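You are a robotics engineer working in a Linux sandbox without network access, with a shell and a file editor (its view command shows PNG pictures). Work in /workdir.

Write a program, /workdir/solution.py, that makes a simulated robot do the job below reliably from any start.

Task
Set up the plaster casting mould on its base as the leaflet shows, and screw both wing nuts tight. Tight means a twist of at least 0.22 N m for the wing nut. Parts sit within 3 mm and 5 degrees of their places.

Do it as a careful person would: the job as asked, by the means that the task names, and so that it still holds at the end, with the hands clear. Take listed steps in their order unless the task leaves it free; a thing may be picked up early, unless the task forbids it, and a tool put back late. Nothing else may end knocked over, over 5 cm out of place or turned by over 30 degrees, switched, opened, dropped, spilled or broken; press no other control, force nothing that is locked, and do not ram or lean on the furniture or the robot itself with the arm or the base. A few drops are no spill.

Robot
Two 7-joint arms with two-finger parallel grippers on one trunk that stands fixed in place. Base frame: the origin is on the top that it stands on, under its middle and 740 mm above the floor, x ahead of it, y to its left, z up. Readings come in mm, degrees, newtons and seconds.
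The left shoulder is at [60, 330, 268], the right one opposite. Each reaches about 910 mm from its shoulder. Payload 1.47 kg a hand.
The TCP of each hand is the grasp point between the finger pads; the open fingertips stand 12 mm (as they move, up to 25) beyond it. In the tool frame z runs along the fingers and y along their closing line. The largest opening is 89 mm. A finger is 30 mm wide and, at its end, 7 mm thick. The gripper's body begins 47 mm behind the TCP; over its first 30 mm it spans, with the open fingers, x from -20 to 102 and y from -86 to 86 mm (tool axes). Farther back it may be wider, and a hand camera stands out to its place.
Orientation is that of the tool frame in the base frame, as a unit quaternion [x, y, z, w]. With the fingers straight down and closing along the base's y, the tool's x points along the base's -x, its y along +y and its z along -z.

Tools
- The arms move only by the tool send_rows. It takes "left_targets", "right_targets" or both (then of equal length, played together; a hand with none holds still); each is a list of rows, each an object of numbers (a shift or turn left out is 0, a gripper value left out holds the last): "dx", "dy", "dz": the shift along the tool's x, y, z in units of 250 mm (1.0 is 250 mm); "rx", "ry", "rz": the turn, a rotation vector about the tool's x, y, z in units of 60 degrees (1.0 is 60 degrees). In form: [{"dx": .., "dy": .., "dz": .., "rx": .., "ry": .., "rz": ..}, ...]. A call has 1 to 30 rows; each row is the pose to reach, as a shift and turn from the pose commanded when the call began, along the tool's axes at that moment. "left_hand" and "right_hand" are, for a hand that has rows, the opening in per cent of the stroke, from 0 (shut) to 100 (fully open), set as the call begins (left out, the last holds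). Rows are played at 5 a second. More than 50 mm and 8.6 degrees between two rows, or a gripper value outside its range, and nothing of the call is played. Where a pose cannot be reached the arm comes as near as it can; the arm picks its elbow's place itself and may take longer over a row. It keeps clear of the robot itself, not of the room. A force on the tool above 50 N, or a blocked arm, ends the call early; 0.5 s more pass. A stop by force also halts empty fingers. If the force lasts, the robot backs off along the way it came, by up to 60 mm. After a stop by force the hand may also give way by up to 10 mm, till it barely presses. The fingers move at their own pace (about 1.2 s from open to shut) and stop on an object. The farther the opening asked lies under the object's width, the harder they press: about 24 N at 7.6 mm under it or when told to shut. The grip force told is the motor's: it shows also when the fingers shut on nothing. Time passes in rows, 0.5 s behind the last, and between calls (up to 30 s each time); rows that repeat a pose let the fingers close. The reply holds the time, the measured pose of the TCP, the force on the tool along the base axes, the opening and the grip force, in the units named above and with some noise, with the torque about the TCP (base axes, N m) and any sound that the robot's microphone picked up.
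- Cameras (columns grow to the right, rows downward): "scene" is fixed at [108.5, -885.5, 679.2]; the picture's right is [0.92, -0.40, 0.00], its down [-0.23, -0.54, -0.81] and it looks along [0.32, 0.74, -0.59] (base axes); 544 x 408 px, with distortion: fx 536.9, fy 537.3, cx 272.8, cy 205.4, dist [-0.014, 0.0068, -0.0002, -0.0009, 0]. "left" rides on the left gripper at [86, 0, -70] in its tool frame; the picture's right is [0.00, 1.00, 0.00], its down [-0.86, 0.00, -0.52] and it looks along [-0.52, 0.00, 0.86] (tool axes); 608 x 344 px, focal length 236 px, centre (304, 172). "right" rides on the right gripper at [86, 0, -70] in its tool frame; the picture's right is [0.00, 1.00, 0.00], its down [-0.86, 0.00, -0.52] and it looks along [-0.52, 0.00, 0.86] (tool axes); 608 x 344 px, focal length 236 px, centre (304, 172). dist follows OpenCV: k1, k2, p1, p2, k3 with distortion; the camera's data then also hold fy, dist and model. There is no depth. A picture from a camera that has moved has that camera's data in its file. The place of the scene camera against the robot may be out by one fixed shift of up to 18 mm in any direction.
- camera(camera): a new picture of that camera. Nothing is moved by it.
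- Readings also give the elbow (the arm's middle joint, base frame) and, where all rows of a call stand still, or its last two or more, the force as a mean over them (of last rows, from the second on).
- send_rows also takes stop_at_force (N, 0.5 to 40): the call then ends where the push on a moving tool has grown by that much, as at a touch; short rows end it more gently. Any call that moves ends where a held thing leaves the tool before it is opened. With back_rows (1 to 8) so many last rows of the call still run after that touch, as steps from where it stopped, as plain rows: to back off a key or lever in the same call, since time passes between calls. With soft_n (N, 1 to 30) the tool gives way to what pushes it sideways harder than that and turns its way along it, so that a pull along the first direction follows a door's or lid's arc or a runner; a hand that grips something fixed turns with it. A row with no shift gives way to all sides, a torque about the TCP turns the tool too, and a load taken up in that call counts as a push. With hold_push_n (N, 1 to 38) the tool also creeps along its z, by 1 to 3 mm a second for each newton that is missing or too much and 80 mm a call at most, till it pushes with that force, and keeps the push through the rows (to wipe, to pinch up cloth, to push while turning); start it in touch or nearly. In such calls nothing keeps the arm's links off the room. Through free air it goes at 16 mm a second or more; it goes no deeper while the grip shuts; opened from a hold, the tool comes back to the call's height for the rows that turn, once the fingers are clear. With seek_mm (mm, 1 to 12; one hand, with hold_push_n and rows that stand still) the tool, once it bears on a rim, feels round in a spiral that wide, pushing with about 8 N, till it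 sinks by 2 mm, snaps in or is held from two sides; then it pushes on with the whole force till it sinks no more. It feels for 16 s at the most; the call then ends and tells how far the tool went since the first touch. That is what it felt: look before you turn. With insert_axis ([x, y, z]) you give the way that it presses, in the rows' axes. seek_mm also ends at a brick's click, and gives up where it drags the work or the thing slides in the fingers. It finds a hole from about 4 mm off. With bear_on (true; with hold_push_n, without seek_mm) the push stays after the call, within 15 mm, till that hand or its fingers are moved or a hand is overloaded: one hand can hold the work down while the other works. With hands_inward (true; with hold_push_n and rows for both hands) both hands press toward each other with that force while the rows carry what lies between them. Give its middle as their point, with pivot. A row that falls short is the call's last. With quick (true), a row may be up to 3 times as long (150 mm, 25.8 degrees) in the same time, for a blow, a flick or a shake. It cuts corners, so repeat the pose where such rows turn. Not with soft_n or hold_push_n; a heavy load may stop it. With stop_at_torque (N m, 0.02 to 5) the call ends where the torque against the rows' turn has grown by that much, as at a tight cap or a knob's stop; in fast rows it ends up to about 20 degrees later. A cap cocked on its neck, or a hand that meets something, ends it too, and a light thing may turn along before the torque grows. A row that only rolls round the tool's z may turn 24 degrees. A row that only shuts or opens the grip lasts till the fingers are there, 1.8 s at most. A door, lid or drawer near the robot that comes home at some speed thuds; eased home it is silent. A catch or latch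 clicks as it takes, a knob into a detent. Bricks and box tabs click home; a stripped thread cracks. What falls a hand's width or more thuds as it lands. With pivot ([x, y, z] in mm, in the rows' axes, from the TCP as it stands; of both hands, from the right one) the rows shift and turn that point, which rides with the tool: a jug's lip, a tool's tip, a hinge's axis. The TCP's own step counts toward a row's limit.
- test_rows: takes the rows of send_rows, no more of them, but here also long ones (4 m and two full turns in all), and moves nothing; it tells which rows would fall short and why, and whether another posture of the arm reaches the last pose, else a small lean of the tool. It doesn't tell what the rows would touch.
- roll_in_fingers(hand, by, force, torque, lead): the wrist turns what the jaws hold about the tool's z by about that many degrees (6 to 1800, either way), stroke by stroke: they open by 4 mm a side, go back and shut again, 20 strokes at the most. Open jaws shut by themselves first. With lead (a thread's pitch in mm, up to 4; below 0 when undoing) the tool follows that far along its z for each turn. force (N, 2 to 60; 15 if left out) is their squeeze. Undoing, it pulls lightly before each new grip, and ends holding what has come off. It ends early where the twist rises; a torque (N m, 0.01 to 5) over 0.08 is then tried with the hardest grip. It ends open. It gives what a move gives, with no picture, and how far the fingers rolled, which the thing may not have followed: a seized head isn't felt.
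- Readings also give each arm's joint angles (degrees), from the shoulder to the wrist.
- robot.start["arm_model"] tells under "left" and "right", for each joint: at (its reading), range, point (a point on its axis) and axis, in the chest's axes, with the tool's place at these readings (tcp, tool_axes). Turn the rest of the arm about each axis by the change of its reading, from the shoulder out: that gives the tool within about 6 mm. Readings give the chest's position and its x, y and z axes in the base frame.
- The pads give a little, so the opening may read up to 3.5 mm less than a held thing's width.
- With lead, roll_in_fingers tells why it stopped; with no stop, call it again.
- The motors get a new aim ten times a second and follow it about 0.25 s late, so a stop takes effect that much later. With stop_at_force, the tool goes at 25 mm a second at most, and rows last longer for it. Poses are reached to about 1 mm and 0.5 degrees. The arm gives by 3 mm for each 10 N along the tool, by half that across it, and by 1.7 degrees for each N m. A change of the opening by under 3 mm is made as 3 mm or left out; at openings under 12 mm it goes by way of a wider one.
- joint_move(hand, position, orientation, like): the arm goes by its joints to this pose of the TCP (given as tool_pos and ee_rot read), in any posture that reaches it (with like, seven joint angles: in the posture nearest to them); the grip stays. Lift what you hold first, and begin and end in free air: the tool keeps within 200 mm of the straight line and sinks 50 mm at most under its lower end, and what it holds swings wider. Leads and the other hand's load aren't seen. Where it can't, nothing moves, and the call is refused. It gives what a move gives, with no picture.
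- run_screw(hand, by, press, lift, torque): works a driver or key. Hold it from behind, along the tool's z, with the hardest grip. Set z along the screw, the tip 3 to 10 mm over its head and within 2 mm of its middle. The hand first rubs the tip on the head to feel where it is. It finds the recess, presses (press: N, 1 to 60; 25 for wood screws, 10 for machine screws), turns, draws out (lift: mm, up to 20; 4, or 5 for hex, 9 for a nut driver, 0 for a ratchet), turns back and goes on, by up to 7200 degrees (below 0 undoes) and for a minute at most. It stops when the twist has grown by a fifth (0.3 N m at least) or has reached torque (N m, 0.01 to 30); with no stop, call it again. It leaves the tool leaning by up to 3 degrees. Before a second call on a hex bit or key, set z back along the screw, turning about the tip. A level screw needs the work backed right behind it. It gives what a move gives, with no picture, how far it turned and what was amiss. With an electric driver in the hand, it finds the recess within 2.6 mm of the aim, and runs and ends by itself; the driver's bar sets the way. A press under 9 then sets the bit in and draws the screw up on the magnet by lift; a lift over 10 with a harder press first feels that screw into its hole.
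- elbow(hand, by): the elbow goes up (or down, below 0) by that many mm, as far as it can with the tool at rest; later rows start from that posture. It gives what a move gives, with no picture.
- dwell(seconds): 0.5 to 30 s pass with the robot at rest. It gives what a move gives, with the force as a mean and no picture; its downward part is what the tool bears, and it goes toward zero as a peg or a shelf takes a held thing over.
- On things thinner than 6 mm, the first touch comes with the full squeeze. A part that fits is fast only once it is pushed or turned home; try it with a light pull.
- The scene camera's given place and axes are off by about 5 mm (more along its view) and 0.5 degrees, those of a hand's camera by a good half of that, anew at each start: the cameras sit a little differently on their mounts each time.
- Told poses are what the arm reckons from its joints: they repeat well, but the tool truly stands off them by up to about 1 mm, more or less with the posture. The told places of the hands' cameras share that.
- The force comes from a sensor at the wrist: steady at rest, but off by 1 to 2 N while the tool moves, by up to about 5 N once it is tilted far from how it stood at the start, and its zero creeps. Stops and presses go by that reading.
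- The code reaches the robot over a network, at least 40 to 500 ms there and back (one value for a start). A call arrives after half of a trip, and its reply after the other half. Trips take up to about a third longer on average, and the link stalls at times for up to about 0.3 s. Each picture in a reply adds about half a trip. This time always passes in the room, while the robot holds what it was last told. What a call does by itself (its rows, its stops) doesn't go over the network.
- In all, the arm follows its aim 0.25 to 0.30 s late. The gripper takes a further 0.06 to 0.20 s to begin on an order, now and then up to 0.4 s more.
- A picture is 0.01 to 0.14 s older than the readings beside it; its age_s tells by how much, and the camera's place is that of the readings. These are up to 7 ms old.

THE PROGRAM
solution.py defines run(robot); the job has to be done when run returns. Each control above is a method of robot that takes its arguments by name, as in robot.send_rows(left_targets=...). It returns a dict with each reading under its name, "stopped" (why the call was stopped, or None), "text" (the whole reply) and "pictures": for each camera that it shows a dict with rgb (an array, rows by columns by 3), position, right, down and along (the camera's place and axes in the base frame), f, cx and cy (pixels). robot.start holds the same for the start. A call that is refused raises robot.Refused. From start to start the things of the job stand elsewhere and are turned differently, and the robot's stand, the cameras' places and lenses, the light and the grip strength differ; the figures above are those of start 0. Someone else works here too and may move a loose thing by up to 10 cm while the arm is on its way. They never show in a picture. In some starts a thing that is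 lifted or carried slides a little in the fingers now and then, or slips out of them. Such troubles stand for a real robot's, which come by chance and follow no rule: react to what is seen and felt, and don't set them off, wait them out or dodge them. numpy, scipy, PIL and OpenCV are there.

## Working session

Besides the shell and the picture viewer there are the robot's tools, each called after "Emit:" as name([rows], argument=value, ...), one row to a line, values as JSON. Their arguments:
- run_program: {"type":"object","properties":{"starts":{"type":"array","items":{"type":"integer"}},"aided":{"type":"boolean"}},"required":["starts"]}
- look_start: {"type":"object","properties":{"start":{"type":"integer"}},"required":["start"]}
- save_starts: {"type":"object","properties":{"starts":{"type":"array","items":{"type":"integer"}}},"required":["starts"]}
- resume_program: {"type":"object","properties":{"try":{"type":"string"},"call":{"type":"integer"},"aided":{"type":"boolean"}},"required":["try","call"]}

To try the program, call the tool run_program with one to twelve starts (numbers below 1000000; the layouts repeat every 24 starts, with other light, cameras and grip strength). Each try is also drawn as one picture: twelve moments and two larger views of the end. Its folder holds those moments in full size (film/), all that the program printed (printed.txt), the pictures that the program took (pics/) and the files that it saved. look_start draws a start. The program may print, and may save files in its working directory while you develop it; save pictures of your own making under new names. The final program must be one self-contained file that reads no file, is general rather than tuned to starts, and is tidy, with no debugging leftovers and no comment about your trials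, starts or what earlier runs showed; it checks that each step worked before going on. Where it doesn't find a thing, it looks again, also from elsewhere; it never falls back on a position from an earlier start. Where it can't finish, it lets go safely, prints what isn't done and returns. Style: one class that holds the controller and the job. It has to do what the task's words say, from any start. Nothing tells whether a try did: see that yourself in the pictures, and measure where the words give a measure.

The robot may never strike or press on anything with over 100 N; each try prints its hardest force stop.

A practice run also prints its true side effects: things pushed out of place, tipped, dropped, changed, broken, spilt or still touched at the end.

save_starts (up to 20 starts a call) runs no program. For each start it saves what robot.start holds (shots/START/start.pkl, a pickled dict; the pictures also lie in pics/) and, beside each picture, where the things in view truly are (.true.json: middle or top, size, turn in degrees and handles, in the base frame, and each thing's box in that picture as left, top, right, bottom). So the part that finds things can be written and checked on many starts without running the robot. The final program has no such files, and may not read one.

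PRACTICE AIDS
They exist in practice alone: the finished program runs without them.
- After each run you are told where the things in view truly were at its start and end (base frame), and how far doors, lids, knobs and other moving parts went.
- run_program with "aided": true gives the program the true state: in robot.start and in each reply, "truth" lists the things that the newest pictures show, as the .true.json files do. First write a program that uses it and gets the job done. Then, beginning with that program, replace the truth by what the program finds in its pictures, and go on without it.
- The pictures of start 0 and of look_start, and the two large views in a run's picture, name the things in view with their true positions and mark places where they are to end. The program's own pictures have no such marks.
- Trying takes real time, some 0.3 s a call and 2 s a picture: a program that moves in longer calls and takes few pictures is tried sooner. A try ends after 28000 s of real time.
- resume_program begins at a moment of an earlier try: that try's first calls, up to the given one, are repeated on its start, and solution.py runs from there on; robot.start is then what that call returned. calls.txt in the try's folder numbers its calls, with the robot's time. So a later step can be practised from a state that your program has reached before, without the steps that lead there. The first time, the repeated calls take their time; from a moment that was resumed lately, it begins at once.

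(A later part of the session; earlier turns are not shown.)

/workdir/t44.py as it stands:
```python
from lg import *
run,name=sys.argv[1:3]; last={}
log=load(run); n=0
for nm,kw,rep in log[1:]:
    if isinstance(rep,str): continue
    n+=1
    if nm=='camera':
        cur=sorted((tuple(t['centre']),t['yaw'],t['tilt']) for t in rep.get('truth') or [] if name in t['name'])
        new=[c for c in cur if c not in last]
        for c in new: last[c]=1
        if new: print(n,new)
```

```bash
cd /workdir && python t44.py 030_start106 long | head -5 | cut -c1-200; ls runs/030_start106/film; python - <<'E'
import cv2,glob,numpy as np
f=sorted(glob.glob('/workdir/runs/030_start106/pics/*.png')); print(f[:8])
ims=[cv2.imread(x) for x in f if 'scene' not in x][:4]
cv2.imwrite('/workdir/v/a.png',np.vstack([np.hstack(ims[:2]),np.hstack(ims[2:4])]))
E
```

```text
3 [((213.0, -319.0, 38.0), -87.0, 0), ((271.0, -316.0, 38.0), -87.0, 0), ((427.0, -317.0, 42.0), 179.0, 1)]
24 [((489.0, 109.0, 181.0), -90.0, 0)]
26 [((488.0, 110.0, 85.0), -90.0, 0)]
33 [((488.0, 110.0, 25.0), -90.0, 0)]
41 [((329.0, -313.0, 180.0), -87.0, 0)]
00_289s.png
01_306s.png
02_306s.png
03_332s.png
04_353s.png
05_375s.png
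06_375s.png
07_395s.png
08_416s.png
09_438s.png
10_438s.png
11_447s.png
['/workdir/runs/030_start106/pics/157_right.png', '/workdir/runs/030_start106/pics/159_right.png', '/workdir/runs/030_start106/pics/161_right.png', '/workdir/runs/030_start106/pics/164_right.png', '/workdir/runs/030_start106/pics/166_right.png', '/workdir/runs/030_start106/pics/168_right.png', '/workdir/runs/030_start106/pics/172_right.png', '/workdir/runs/030_start106/pics/174_right.png']
```

View /workdir/v/a.png

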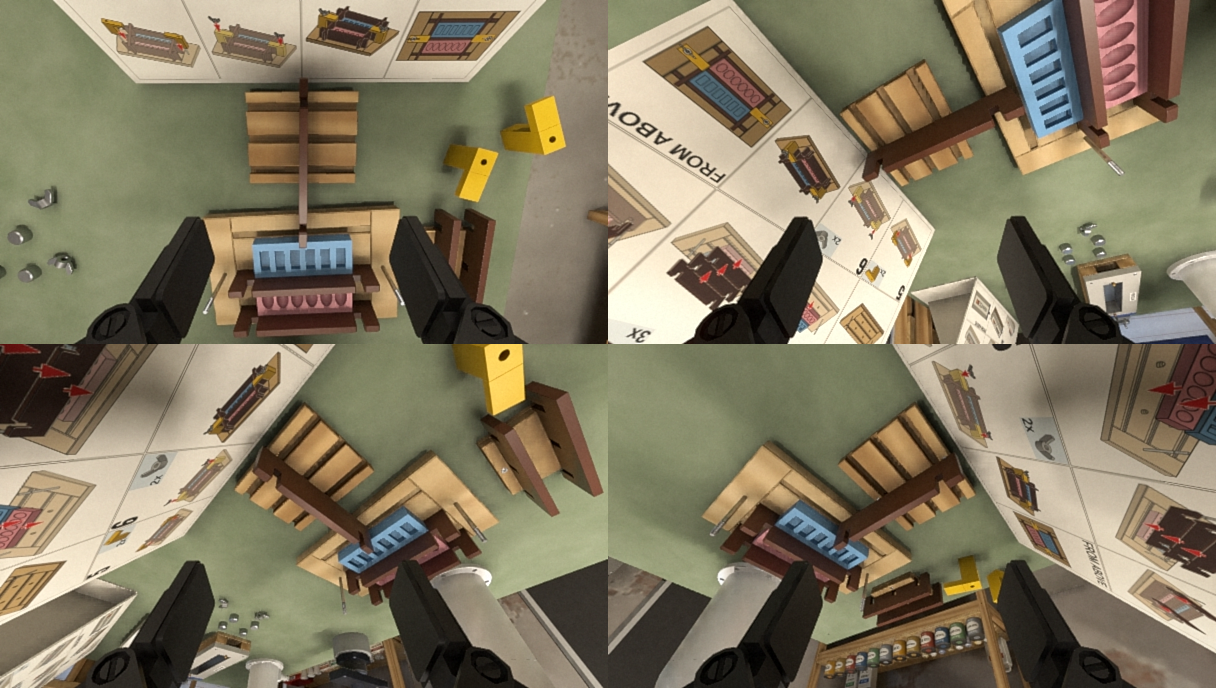

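```bash
cd /workdir && ls && wc -l src/*.py && cat build.py && cat src/cfg.py src/main.py
```

```text
base2.npy
build.py
data
ex1.py
ex2.py
ex3.py
ex4.py
exh.py
fl.py
lg.py
lib0.py
mk.py
mk2.py
mk3.py
mkstate.py
mont.py
mountL2.npy
overview.py
pics
pv.py
rect.py
rp.py
runs
sh.sh
shots
solution.py
src
src_ctx3
src_ctx4
src_ctx6
start0
t1.py
t10.py
t11.py
t12.py
t13.py
t14.py
t15.py
t16.py
t17.py
t18.py
t19.py
t2.py
t20.py
t21.py
t22.py
t23.py
t24.py
t25.py
t26.py
t27.py
t28.py
t29.py
t3.py
t30.py
t31.py
t32.py
t33.py
t34.py
t35.py
t36.py
t37.py
t38.py
t39.py
t4.py
t40.py
t41.py
t42.py
t43.py
t44.py
t45.py
t46.py
t47.py
t48.py
t49.py
t5.py
t50.py
t51.py
t52.py
t53.py
t54.py
t6.py
t7.py
t8.py
t9.py
tr.py
tv.py
v
   63 src/arm.py
    1 src/cfg.py
   28 src/dev.py
  831 src/job.py
   60 src/main.py
    8 src/main_survey.py
  650 src/vis.py
   38 src/x_reach.py
 1679 total
import sys
parts=['vis','arm','job']+sys.argv[1:]
open('solution.py','w').write(''.join(open(f'src/{p}.py').read() for p in parts))
DROPS, DROP_P, SEED, STATE, UPTO, MOST_SETBACKS = 0, 0.0, 0, '028_start106_124', 5, 3
def _ps(T): return np.r_[T[:3,3],heading(T)].round(1)
def _tilt(T): return np.degrees(np.arccos(np.clip(T[2,2],-1,1)))
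class Dev(MouldSetter):
    drops=0; fuse=None
    def note(s, what, *a):
        n='#%d'%s.robot.n
        if what=='find':
            part,poses,scores=a
            o=np.argsort(scores)[::-1][:3]
            s.lastfind='%s %s'%(part.kind.name,np.array(scores)[o])
            who=_sys._getframe(2).f_code.co_name
            if who!='follow' or not len(o) or max(scores)<part.kind.sure:
                print(n,'find' if who=='spot' else 'FIND',part.kind.name,'; '.join('%s tilt%.0f %.2f'%(_ps(poses[i]),_tilt(poses[i]),scores[i]) for i in o[:1]),np.array(scores)[o[1:]])
        elif what=='held':
            load,view=a
            print(n,'held',step_of(inverse(view.tool)@load.part.pose@inverse(load.held)).round(1))
        elif what=='follow': print(n,'   follow',_ps(a[0].pose),'%.2f'%a[1],s.lastfind)
        elif what in('peck','firm','wiggle','seek'): print(n,what,'short %.1f'%a[1],s.reading[a[0].hand+'_wrist_force'])
        elif what=='confirm': print(n,'CONFIRM',a[0].kind.name,step_of(a[1]).round(1),'q%.2f'%a[2],'t',s.reading['t'])
        elif what=='twist': print(n,'twist',a[1])
        elif what=='inspect': print(n,'INSPECT',np.array(a[1]))
        else: print(n,what,_ps(s.tool(a[0])),s.reading[a[0]+'_wrist_force'],s.reading[a[0]+'_wrist_torque'],s.gap(a[0]))
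    def take(s,way):
        print('TAKE',way.part.kind.name,way.hand,'grip',step_of(way.grip.pose@DOWN).round(),'gap',way.gap,'cost %.1f'%way.cost,'#%d'%s.robot.n)
        s.fuse=None
        got=MouldSetter.take(s,way)
        if got and s.drops<DROPS and s.rng.random()<DROP_P: s.fuse=s.rng.integers(0,5)
        return got
    def check_load(s):
        if s.load and s.fuse is not None:
            s.fuse-=1
            if s.fuse<0:
                s.fuse=None; s.drops+=1; h=s.load.hand
                print('#%d'%s.robot.n,'INJECTED DROP',s.load.part.kind.name,_ps(s.tool(h)))
                for gap in (s.load.width+6,0): s.reading=s.robot.send_rows(**{h+'_targets':[dict(dx=0)],h+'_hand':float(100*gap/FULL_GAP)})
        MouldSetter.check_load(s)
    def read_leaflet(s): return MouldSetter.read_leaflet(s)[:UPTO]
    def lose(s,part,pose=None):
        MouldSetter.lose(s,part,pose); print('#%d'%s.robot.n,'LOSE',part.kind.name,None if part.lost is None else _ps(part.lost))
    def hand_over(s,m):
        print('#%d'%s.robot.n,'HANDOVER',len(m),'cost %.1f'%m[0].cost); return MouldSetter.hand_over(s,m)
def run(robot):
    t0=_time.time()
    if STATE:
        d=_pk.load(open('/workdir/data/state_%s.pk'%STATE,'rb'))
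        robot.start={**d['start'],**robot.start,'pictures':d['start']['pictures']}
    job = Dev(Tap(robot)); job.rng=np.random.default_rng(int(robot.start['pictures']['scene']['rgb'].sum())%100000+SEED)
    if STATE:
        d=_pk.load(open('/workdir/data/state_%s.pk'%STATE,'rb'))
        for p,(p.pose,p.seat,p.lost) in zip([job.base,*job.parts],d['parts']): pass
        job.misfit,job.bench,job.camera,job.aim,job.parked=(d[k] for k in('misfit','bench','camera','aim','parked'))
        job.fixtures=[(globals()[a],b) for a,b in d['fixtures']]; job.overview=[Record(maps={},**v) for v in d['overview']]
        job.load=d['load'] and Record(**{**d['load'],'part':job.parts[d['load']['part']]}); job.steps=job.read_leaflet()[:UPTO]
    out=_sys.stdout; _sys.stdout=open('log.txt','w',buffering=1)
    try: job.do_job()
    except Exception:
        import traceback; traceback.print_exc(file=_sys.stdout); print('CRASH',file=out)
    _sys.stdout=out
    L=open('log.txt').read()
    print('END t',job.reading['t'],'real',round(_time.time()-t0),'cpu',round(_time.process_time()),'setbacks',L.count('Setback'),'drops',job.drops,L.strip().split('\n')[-1][:80])
```

```bash
cd /workdir && sed -n 1,420p src/job.py
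```

```text
# ---------------------------------------------------------------- how each kind of part is gripped and where it goes

def grips_across(width, tips, offsets, tilts=(0, 20, -20, 35, -35), frame=np.eye(4), cost=0.0):
    """Grips from above that close along the frame's y, with the fingertips down to that height in it.

    A hand that leans far has its camera on the upper side."""
    return [Record(pose=frame @ shift(x, 0, tips + 16 * abs(np.sin(np.radians(tilt)))) @ turn(Y, tilt) @ turn(Z, flip)
                   @ DOWN @ shift(z=-fingertip(width)), width=width, cost=cost + abs(x) / 8 + abs(tilt) / 5,
                   name=(*frame[:3, 3].round(), width, x, tilt, flip))
            for x in offsets for tilt in tilts for flip in (0, 180) if tilt * (90 - flip) >= -30 * 90]


def odd_grips(kind, pose):
    """Grips for a part however it lies: across each of its holds that is not too steep, from above or aslant."""
    grips = []
    for spot, axis, width, depth in kind.holds:
        closing, frame = pose[:3, :3] @ axis, shift(*carry(pose, spot))
        if abs(closing[2]) < 0.75:
            up = unit(Z - closing[2] * closing)
            frame[:3, :3] = np.c_[np.cross(closing, up), closing, up]
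            grips += [grip for less in (0, 3.5) for tilt in (0, 15, -15, 30, -30, 45, -45) for grip in grips_across(
                width, less - min(depth, frame[2, 3] - 0.3), [-np.clip(tilt / 2, -12, 12)], [tilt], inverse(pose) @ frame, 2 * less)]
    return grips


def make_kind(name, shape, colour, sure, count=1, **more):
    """sure: the least match that counts as seeing it; holds: place, closing line, width and depth of its odd grips;
    entry: how far above its seat it can first touch; slack: how far above its seat it may be let go;
    wide: how far outward it keeps on the way down; peck: its search step; bored: whether it goes over a stud."""
    usual = dict(rests=[np.eye(4)], top_colour=colour, turns=(0, 180), slack=2.0, wide=0.0, peck=1.0, bored=False)
    return Record(name=name, shape=shape, colour=colour, sure=sure, count=count, **{**usual, **more})


def board(height, places):
    holds = [((side * x, 0, height / 2), *hold) for x in places for side in (1, -1) for hold in ((Z, height, 4), (Y, 9, -4))]
    return dict(rests=[shift(z=RACK_FLOOR)], top_colour="varnish", holds=holds)


NUT_LYING, NUT_LEANING = shift(z=8) @ turn(X, 90), shift(z=4) @ turn(X, 30)
SILICONE = dict(grips=grips_across(47, 2, [0, 25, -25]) + grips_across(47, 8, [0, 25, -25], cost=2.0), entry=7.0, slack=4.5,
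                holds=[((x, 0, 9.5), *hold) for x in (0, 45, -45) for hold in ((Y, 47, 7), (Z, 18, -6))], peck=1.8)

FOOT = make_kind("base", BASE, "wood", 0.66)
PINK = make_kind("pink mould", MOULD, "pink", 0.72, **SILICONE)
BLUE = make_kind("blue mould", MOULD, "blue", 0.72, **SILICONE)
LONG = make_kind("long board", LONG_BOARD, "brown", 0.6, 3, grips=grips_across(9, 29, [0, 25, -25, 45, -45], (0, 20, -20)),
                 entry=24.0, wide=2.5, **board(49, (15, 48, 80)))
END = make_kind("end board", END_BOARD, "brown", 0.6, 2, grips=grips_across(9, 24, [0, 29, -29], (0, 20, -20)),
                entry=44.0, wide=1.0, peck=1.3, **board(44, (20, 42, 68)))
BLOCK = make_kind("clamp", CLAMP, "yellow", 0.6, 2, grips=grips_across(24, 34, [6]), entry=70.0, turns=(0,), peck=2.5, bored=True,
                  holds=[((6, 0, 44), Y, 24, 10), ((0, 0, 12), Y, 24, 10), ((16, 0, 49), X, 60, 10), ((0, 0, 12), X, 28, 10)])
WING_NUT = make_kind("wing nut", NUT, "steel", 0.66, 2, grips=grips_across(16, 2, [0], [0]), entry=10.0, slack=4.0, peck=2.5,
                     turns=range(0, 360, 30), rests=[NUT_LYING, np.eye(4)], bored=True, holds=[((0, 0, 16), X, 36, 8), ((0, 0, 10), Z, 20, 8)])
KINDS = (PINK, BLUE, LONG, END, BLOCK, WING_NUT)

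THREAD_TOP, PITCH, TIGHT, SWEEP, PAST_WINGS, WING_LAG = 78.0, 1.0, 0.35, 200, 46, 21
PECKS = sorted(grid(range(2, -3, -1), range(-2, 3)), key=lambda step: length(step * (1, 1.1)))[:13]
WORK_AREA = ((0, -680), (620, 400))
TRAVEL_HEIGHT = 210.0
PARKING = {"left": shift(300, 400, 330) @ turn(Z, 180) @ DOWN, "right": shift(285, -720, 330) @ turn(Z, 120) @ DOWN}
SURVEY = {"left": ((440, 140, 180), (200, 170, 90), (280, -80, 220)),
          "right": ((240, -200, 150), (440, -250, 180), (330, -440, 110))}
MOST_SETBACKS = 20


def raised(pose, height=TRAVEL_HEIGHT):
    return shift(z=height - pose[2, 3]) @ pose


def around(pose, reach):
    return pose[:2, 3] - reach, pose[:2, 3] + reach


def apart(shape, one, other):
    """How far the shape's corners move between the two poses."""
    return length(carry(one, shape.corners) - carry(other, shape.corners)).max()


def variants(kind, pose):
    return [pose @ turn(Z, degrees) for degrees in kind.turns]


def nearest_variant(kind, pose, other):
    return min([pose @ turn(Z, yaw) for yaw in kind.turns if yaw % 180 == 0], key=partial(apart, kind.shape, other))


def off_bench(tool, gap):
    return carry(tool, hand_shape(gap).corners)[:, 2].min() > -2 and tool[2, 2] < 0.2


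def other_than(hand):
    return HANDS[hand == "left"]


class MouldSetter:
    """A setback in any step raises RuntimeError; the work then goes on from what the cameras show."""

    def __init__(self, robot):
        self.robot = robot
        self.reading = robot.start
        self.arms = {hand: make_arm(robot.start, hand) for hand in HANDS}
        self.body = {hand: [(POLE, np.eye(4))] + [(OWN_COLUMN if side == hand else OTHER_ARM, shift(*arm.points[0, :2]))
                                                  for side, arm in self.arms.items()] for hand in HANDS}
        self.aim = {hand: self.tool(hand) for hand in HANDS}
        self.camera = {hand: inverse(self.tool(hand)) @ told_pose(robot.start["pictures"][hand]) for hand in HANDS}
        self.misfit = {hand: np.eye(4) for hand in HANDS}
        self.bench = {}
        self.parked = set()
        self.base = Record(kind=FOOT, pose=None, seat=None, lost=None)
        self.parts = [Record(kind=kind, pose=None, seat=None, lost=None) for kind in KINDS for _ in range(kind.count)]
        self.steps = []
        self.fixtures = []
        self.overview = []
        self.load = None
        self.tried = Counter()

    # ------------------------------------------------------------ moving

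    def tool(self, hand):
        pose = shift(*self.reading[hand + "_tool_pos"])
        pose[:3, :3] = Rotation.from_quat(self.reading[hand + "_ee_rot"]).as_matrix()
        return pose

    def gap(self, hand):
        return self.reading[hand + "_finger_gap"]

    def play(self, hand, steps, gap=None, **options):
        """Plays nudges from the present aim as rows; tells whether the hand got to the last."""
        steps = np.array(steps, float)
        rows = [dict(zip(("dx", "dy", "dz", "rx", "ry", "rz"), (step / np.repeat([250, 60], 3)).tolist())) for step in steps]
        if gap is not None:
            options[hand + "_hand"] = float(np.clip(100 * gap / FULL_GAP, 0, 100))
        start = self.aim[hand]
        self.reading = self.robot.send_rows(**{hand + "_targets": rows}, **options)
        self.parked.discard(hand)
        way = steps[-1:]
        if self.reading["stopped"]:
            way = np.linspace(np.vstack([0 * steps[0], steps[:-1]]), steps, 100).reshape(-1, 6)
        got = inverse(start) @ self.tool(hand)
        twists = Rotation.from_rotvec(way[:, 3:], degrees=True).inv() * Rotation.from_matrix(got[:3, :3])
        misses = np.hypot(length(way[:, :3] - got[:3, 3]), 2 * np.degrees(twists.magnitude()))
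        followed = misses.min() < 4 and "hold_push_n" not in options
        self.aim[hand] = start @ nudge(way[misses.argmin()]) if followed else self.tool(hand)
        self.check_load()
        return not self.reading["stopped"] and misses.min() < 4

    def move(self, hand, goal, pace=30.0, **options):
        """Goes straight to the goal, by pace mm a row."""
        way = step_of(inverse(self.aim[hand]) @ goal)
        count = int(np.clip(np.ceil(max(length(way[:3]) / pace, length(way[3:]) / 8)), 1, 30))
        return self.play(hand, np.linspace(way / count, way, count), **options)

    def feel(self, hand, goal, pace=30.0, force=6.0):
        """Goes to the goal or to the first touch; tells how far above the goal the hand ends."""
        self.move(hand, goal, pace, stop_at_force=force)
        return self.tool(hand)[2, 3] - goal[2, 3]

    def approach(self, hand, goal):
        if self.feel(hand, goal) > 3 or length(self.tool(hand)[:3, 3] - goal[:3, 3]) > 4:
            raise RuntimeError("something is in the hand's way")

    def set_gap(self, hand, gap):
        if abs(self.gap(hand) - gap) > 1.5:
            self.play(hand, [np.zeros(6)], gap=gap)

    def rise(self, hand):
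        if self.aim[hand][2, 3] < TRAVEL_HEIGHT - 10:
            self.move(hand, raised(self.aim[hand]))

    def swing(self, hand, goal, angles):
        """Goes by the joints to the goal, through the free air above all things."""
        self.rise(hand)
        try:
            self.reading = self.robot.joint_move(
                hand=hand, position=goal[:3, 3].tolist(), like=angles.tolist(),
                orientation=Rotation.from_matrix(goal[:3, :3]).as_quat().tolist())
        except self.robot.Refused:
            return False
        self.parked.discard(hand)
        self.aim[hand] = self.tool(hand) if self.reading["stopped"] else goal
        self.check_load()
        return not self.reading["stopped"]

    def park(self, hand):
        if hand not in self.parked and self.swing(hand, PARKING[hand], postures(self.arms[hand], PARKING[hand][None])[0][0]):
            self.parked.add(hand)

    def travel(self, hand, goal, angles):
        self.park(other_than(hand))
        arrived = self.swing(hand, goal, angles)
        self.tried[hand] += 0.3 * (not arrived)
        return arrived

    # ------------------------------------------------------------ looking

    def picture(self, hand):
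        picture = self.robot.camera(camera=hand)["pictures"][hand]
        if hand not in self.bench:
            self.bench[hand] = bench_colour([picture, self.robot.start["pictures"][hand]])
        view = make_view(picture, self.bench[hand], self.camera[hand], self.misfit[hand], self.gap(hand))
        view.hand = hand
        return view

    def look_at(self, hand, point, yaw, distance, lean=20.0, changes=(0, 20, -20, 40, -40, 70, -70, 110, -110, 180)):
        """A picture of the point, taken with the hand turned as nearly to the yaw as the arm allows."""
        sight = carry(self.camera[hand] @ turn(X, 8), distance * Z)
        tools = np.array([shift(*point) @ turn(Z, yaw + change) @ DOWN @ turn(Y, lean) @ shift(*-sight) for change in changes])
        angles, strain = postures(self.arms[hand], tools)
        for best in np.argsort(strain + np.abs(changes) / 10):
            room = min(clearance(hand_shape(FULL_GAP), tools[best], self.fixtures, 60) - 50,
                       clearance(hand_shape(FULL_GAP), tools[best], self.body[hand]))
            if np.isfinite(strain[best]) and room > 0 and self.travel(hand, tools[best], angles[best]):
                self.set_gap(hand, FULL_GAP)
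                return [self.picture(hand)]
        return []

    def look_around(self, point, turned=0):
        """Pictures of the point from above and from as many sides as can be reached."""
        hand, point = HANDS[int(point[1] < 0)], (*point[:2], 20)
        views = self.look_at(hand, point, 180 + turned, 300)
        for yaw in range(turned + 60, turned + 420, 72):
            views += self.look_at(hand, point, yaw, 300, -10, (0, 15, -15, 30, -30))
        return views

    def survey(self, turned=0):
        return [view for hand in HANDS for x, y, yaw in SURVEY[hand] for view in self.look_at(hand, (x, y, 0), yaw + turned, 400)]

    def obstacles(self, without=None):
        """The shapes and poses of all that is known to stand on the bench."""
        things = [thing for thing in [self.base, *self.parts] if thing.pose is not None]
        found = [(thing.kind.shape, thing.pose) for thing in things if thing is not without]
        return found + [(STUDS, thing.pose) for thing in things if thing is self.base] + self.fixtures

    def find(self, part, views, area, fallen=False):
        """The pose in the area that the views bear out best for the part, where nothing else stands, and how well they do."""
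        kind, others = part.kind, self.obstacles(part)
        solid = [] if part is self.base else others
        rests = kind.rests if part.pose is None else [part.pose]
        guesses = [pose for rest in rests for pose in propose(views, kind, rest, area, 2 + 3 * kind.count)]
        guesses = [pose for pose in guesses if clearance(kind.shape, pose, solid, 0, "core") > -1.5]
        guesses = sorted(guesses, key=lambda pose: -judge(views, kind, [pose], others)[0])[:3]
        poses = [locate_resting(views, kind, pose, others) for pose in [part.pose, *guesses] if pose is not None]
        if fallen:
            alike = [(other.kind.shape, other.pose) for other in self.parts
                     if other.kind.colour == kind.colour and other.pose is not None]
            poses += [locate_fallen(views, kind, pose, others) for pose in hunt(views, kind, area, others, alike)]
            poses = [pose for pose in poses if clearance(kind.shape, pose, solid, 0, "core") > -1.5]
        scores = np.array([judge(views, kind, [pose], others)[0] for pose in poses])
        self.note("find", part, poses, scores)
        if part.pose is not None:
            scores[0] = max(scores[0] + 0.06, min(scores[0] + 0.22, kind.sure + 0.01))
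        return (poses[scores.argmax()], scores.max()) if poses else (None, 0.0)

    def update(self, part, pose):
        part.pose, part.lost = pose, None
        for other in self.parts:
            if other.seat is not None:
                other.pose = self.base.pose @ other.seat

    def lose(self, part, pose=None):
        part.pose, part.seat, part.lost = None, None, part.pose if pose is None else pose

    def follow(self, part, views):
        """Finds the part again in the newest view; where it is not to be seen there, it is lost."""
        kind, before, others = part.kind, part.pose, self.obstacles(part)
        found, score = self.find(part, views[-1:], around(before, 150))
        if score < kind.sure:
            self.lose(part)
            raise RuntimeError(f"the {kind.name} is not where it was")
        found = nearest_variant(kind, found, before)
        kept = refine(views, kind, before, level_frame(kind, before), leeway(kind, before), others)[0]
        better = judge(views[-1:], kind, [found], others)[0] - judge(views[-1:], kind, [kept], others)[0]
        self.update(part, found if better > 0.04 else kept)
        self.note("follow", part, better)

    def search(self, part):
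        """Looks for a lost part from all sides, where it was last or else where a survey suggests; gives the last views."""
        fallen, turned, guess = part is not self.base, 25 * self.tried["searches"], part.lost
        self.tried["searches"] += 1
        for surveyed in (False, True):
            if surveyed:
                guess = self.find(part, self.survey(turned), WORK_AREA, fallen)[0]
            views = [] if guess is None else self.look_around(guess[:3, 3], turned)
            pose, score = self.find(part, views, around(guess, 170), fallen) if views else (None, 0.0)
            if score > part.kind.sure:
                self.update(part, pose if fallen or part.lost is None else nearest_variant(part.kind, pose, part.lost))
                return views
        raise RuntimeError(f"the {part.kind.name} is not to be seen")

    def inspect(self, views):
        """Counts as lost each part that the views clearly don't show in its seat; tells whether all are there."""
        seated = [part for part in self.parts if part.seat is not None]
        base = self.base.pose
        self.update(self.base, refine(views, FOOT, base, base, leeway(FOOT, base), self.obstacles(self.base))[0])
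        scores = [judge(views, part.kind, [part.pose], self.obstacles(part))[0] for part in seated]
        self.note("inspect", seated, scores)
        for part, score in zip(seated, scores):
            if score < 0.0:
                self.lose(part)
        return all(part.seat is not None for part in seated)

    def adjust(self, hand, views, misfit, base=None):
        self.misfit[hand] = calibrate(views, misfit, (4, 3, 2, 2, 1.5, 1.5, 1.5), base)
        for view in views:
            view.pose = view.told @ self.misfit[hand]

    def take_stock(self):
        """Finds all things, and learns from the fingers and the base how each hand's camera truly sits."""
        self.overview = self.survey()
        views = {hand: [view for view in self.overview if view.hand == hand] for hand in HANDS}
        for hand in HANDS:
            self.adjust(hand, views[hand], rough_misfit(views[hand]))
        self.fixtures = [(LEAFLET, pose) for pose in find_leaflets(self.overview)]
        self.spot(self.base)
        if self.base.pose is None:
            self.search(self.base)
        for hand in HANDS[::-1]:
            for yaw in (90, 180, 270):
                views[hand] += self.look_at(hand, carry(self.base.pose, 10 * Z), heading(self.base.pose) + yaw, 250, 10)
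            self.adjust(hand, views[hand], self.misfit[hand], self.base)
        for part in self.parts:
            self.spot(part)
        self.fixtures += [(RACK, raised(part.pose, 0)) for part in self.parts
                          if part.kind in (LONG, END) and part.pose is not None]

    def spot(self, part):
        part.pose = None
        pose, score = self.find(part, self.overview, WORK_AREA)
        part.pose = pose if score > part.kind.sure else None

    # ------------------------------------------------------------ planning

    def ease(self, hand, tools, gaps, without, sweep=0):
        """For each tool pose: the posture above it, the best of its gaps, and a cost that is infinite if it is out."""
        tools = np.array(tools)
        stages = [tools @ turn(Z, degrees) for degrees in range(sweep, -1, -40)]
        angles, costs = postures(self.arms[hand], *stages, np.array([raised(tool) for tool in tools]))
        others, best_gaps = self.obstacles(without), [choice[-1] for choice in gaps]
        wrists = chain(self.arms[hand], angles)[0][:, 4] + np.outer(tools[:, 2, 3] - TRAVEL_HEIGHT, Z)
        for number in np.flatnonzero(np.isfinite(costs)):
            room = min(clearance(FOREARM, shift(*wrists[number]), others),
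                       *(clearance(hand_shape(gaps[number][-1]), stage[number], self.body[hand]) for stage in stages))
            costs[number] += 3 - room / 10 if room > 0 else np.inf
            tightness = []
            for rank, gap in enumerate(gaps[number]):
                room = clearance(hand_shape(gap), tools[number], others + self.body[hand], 12)
                tightness.append(rank + 24 / (room + 2) if room > 0.5 and off_bench(tools[number], gap) else np.inf)
                if room >= 8:
                    break
            best_gaps[number] = gaps[number][np.argmin(tightness)]
            costs[number] += min(tightness)
        return angles, best_gaps, costs

    def takes(self, part, sources, grips):
        """All ways to take the part up from one of the source poses, the easiest first."""
        found = []
        for hand in HANDS:
            ways = [Record(part=part, hand=hand, grip=grip, source=number) for number, source in enumerate(sources)
                    for grip in grips if off_bench(source @ grip.pose, grip.width + 7)]
            eased = self.ease(hand, [sources[way.source] @ way.grip.pose for way in ways],
                              [[way.grip.width + more for more in (22, 13, 7)] for way in ways], part) if ways else ()
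            for way, way.angles, way.gap, cost in zip(ways, *eased):
                way.cost = cost + way.grip.cost + (hand in self.parked) + 3 * self.tried[hand, way.grip.name] + 2 * self.tried[hand]
            found += ways
        return sorted((way for way in found if np.isfinite(way.cost)), key=lambda way: way.cost)

    def put_cost(self, part, hand, grip, goals, sweep=0):
        tools = [shift(z=part.kind.slack) @ goal @ grip.pose for goal in goals]
        return self.ease(hand, tools, [[grip.width + 4]] * len(goals), part, sweep)[2].min()

    def ways(self, part, sources, goals, grips, sweep=0, margin=0.0):
        """The ways to carry the part from a source pose to a goal pose that are within the margin of the easiest."""
        grips = [grip for grip in grips if off_bench(shift(z=part.kind.slack) @ goals[0] @ grip.pose, grip.width + 4)]
        found, put_costs = [], {}
        for way in self.takes(part, sources, grips):
            if found and way.cost + 2 > found[0].cost + margin:
                break
            key = way.hand, id(way.grip)
            if key not in put_costs:
                put_costs[key] = self.put_cost(part, way.hand, way.grip, goals, sweep)
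            if np.isfinite(put_costs[key]):
                way.cost += put_costs[key]
                found = sorted([*found, way], key=lambda way: way.cost)
        return [way for way in found if way.cost <= found[0].cost + margin]

    def free_spots(self, part, count=8):
        """Upright poses for the part on the bare bench, clear of all things and within reach of both hands if possible."""
        shape, corner, size = part.kind.shape, np.array([60, -500]), np.array([240, 440])
        bare = np.uint8(plan_map(self.overview, "bench", 0, corner, size) > 0.45)
        room = cv2.distanceTransform(np.pad(cv2.medianBlur(bare, 5), 1), cv2.DIST_L2, 5)[1:-1, 1:-1] * MAP_CELL
        places = grid(*map(np.arange, room.shape))[:, ::-1] * MAP_CELL + corner
        merit = np.where(room.ravel() > 25, np.minimum(room.ravel(), shape.radius + 40) - length(places - (330, 0)) / 12, -np.inf)
        spots = []
        while len(spots) < 8 * count and np.isfinite(merit.max()):
            place = places[merit.argmax()]
            merit[length(places - place) < 45] = -np.inf
            for yaw in range(0, 360, 45):
                spot = shift(*place) @ turn(Z, yaw)
                cells = (carry(spot, shape.points)[None, :, :2] - corner) / MAP_CELL
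                if sample(room, cells).min() > 10 and clearance(shape, spot, self.obstacles(part)) > 15:
                    spots.append(spot)
        return spots

    def meetings(self, way, lays):
        """The ways for the other hand to take the part over in mid-air and lay it upright, the easiest first."""
        part, giver, taker = way.part, way.hand, other_than(way.hand)
        grips = [grip for grip in part.kind.grips
                 if clearance(hand_shape(grip.width + 22), grip.pose, [(hand_shape(way.grip.width + 16), way.grip.pose)]) > 12]
        side, found = Y if giver == "left" else -Y, []
        for grip in sorted(grips, key=lambda grip: grip.cost)[:6]:
            poses = [shift(*lays[0][:2, 3], TRAVEL_HEIGHT + 20) @ nudge(np.r_[0, 0, 0, vector]) @ shift(*-part.kind.shape.middle)
                     for vector in Rotation.random(400, 0).as_rotvec(degrees=True)]
            poses = [pose for pose in poses if min(-(pose @ way.grip.pose)[:3, 2] @ side, (pose @ grip.pose)[:3, 2] @ side) > 0.3]
            if poses:
                gives = self.ease(giver, [pose @ way.grip.pose for pose in poses], [[way.grip.width]] * len(poses), part)
                takes = self.ease(taker, [pose @ grip.pose for pose in poses], [[grip.width + 22]] * len(poses), part)
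                backs = postures(self.arms[taker], np.array([pose @ grip.pose @ shift(z=-130) for pose in poses]))
                costs = gives[2] + takes[2] + backs[1] + grip.cost + self.put_cost(part, taker, grip, lays)
```

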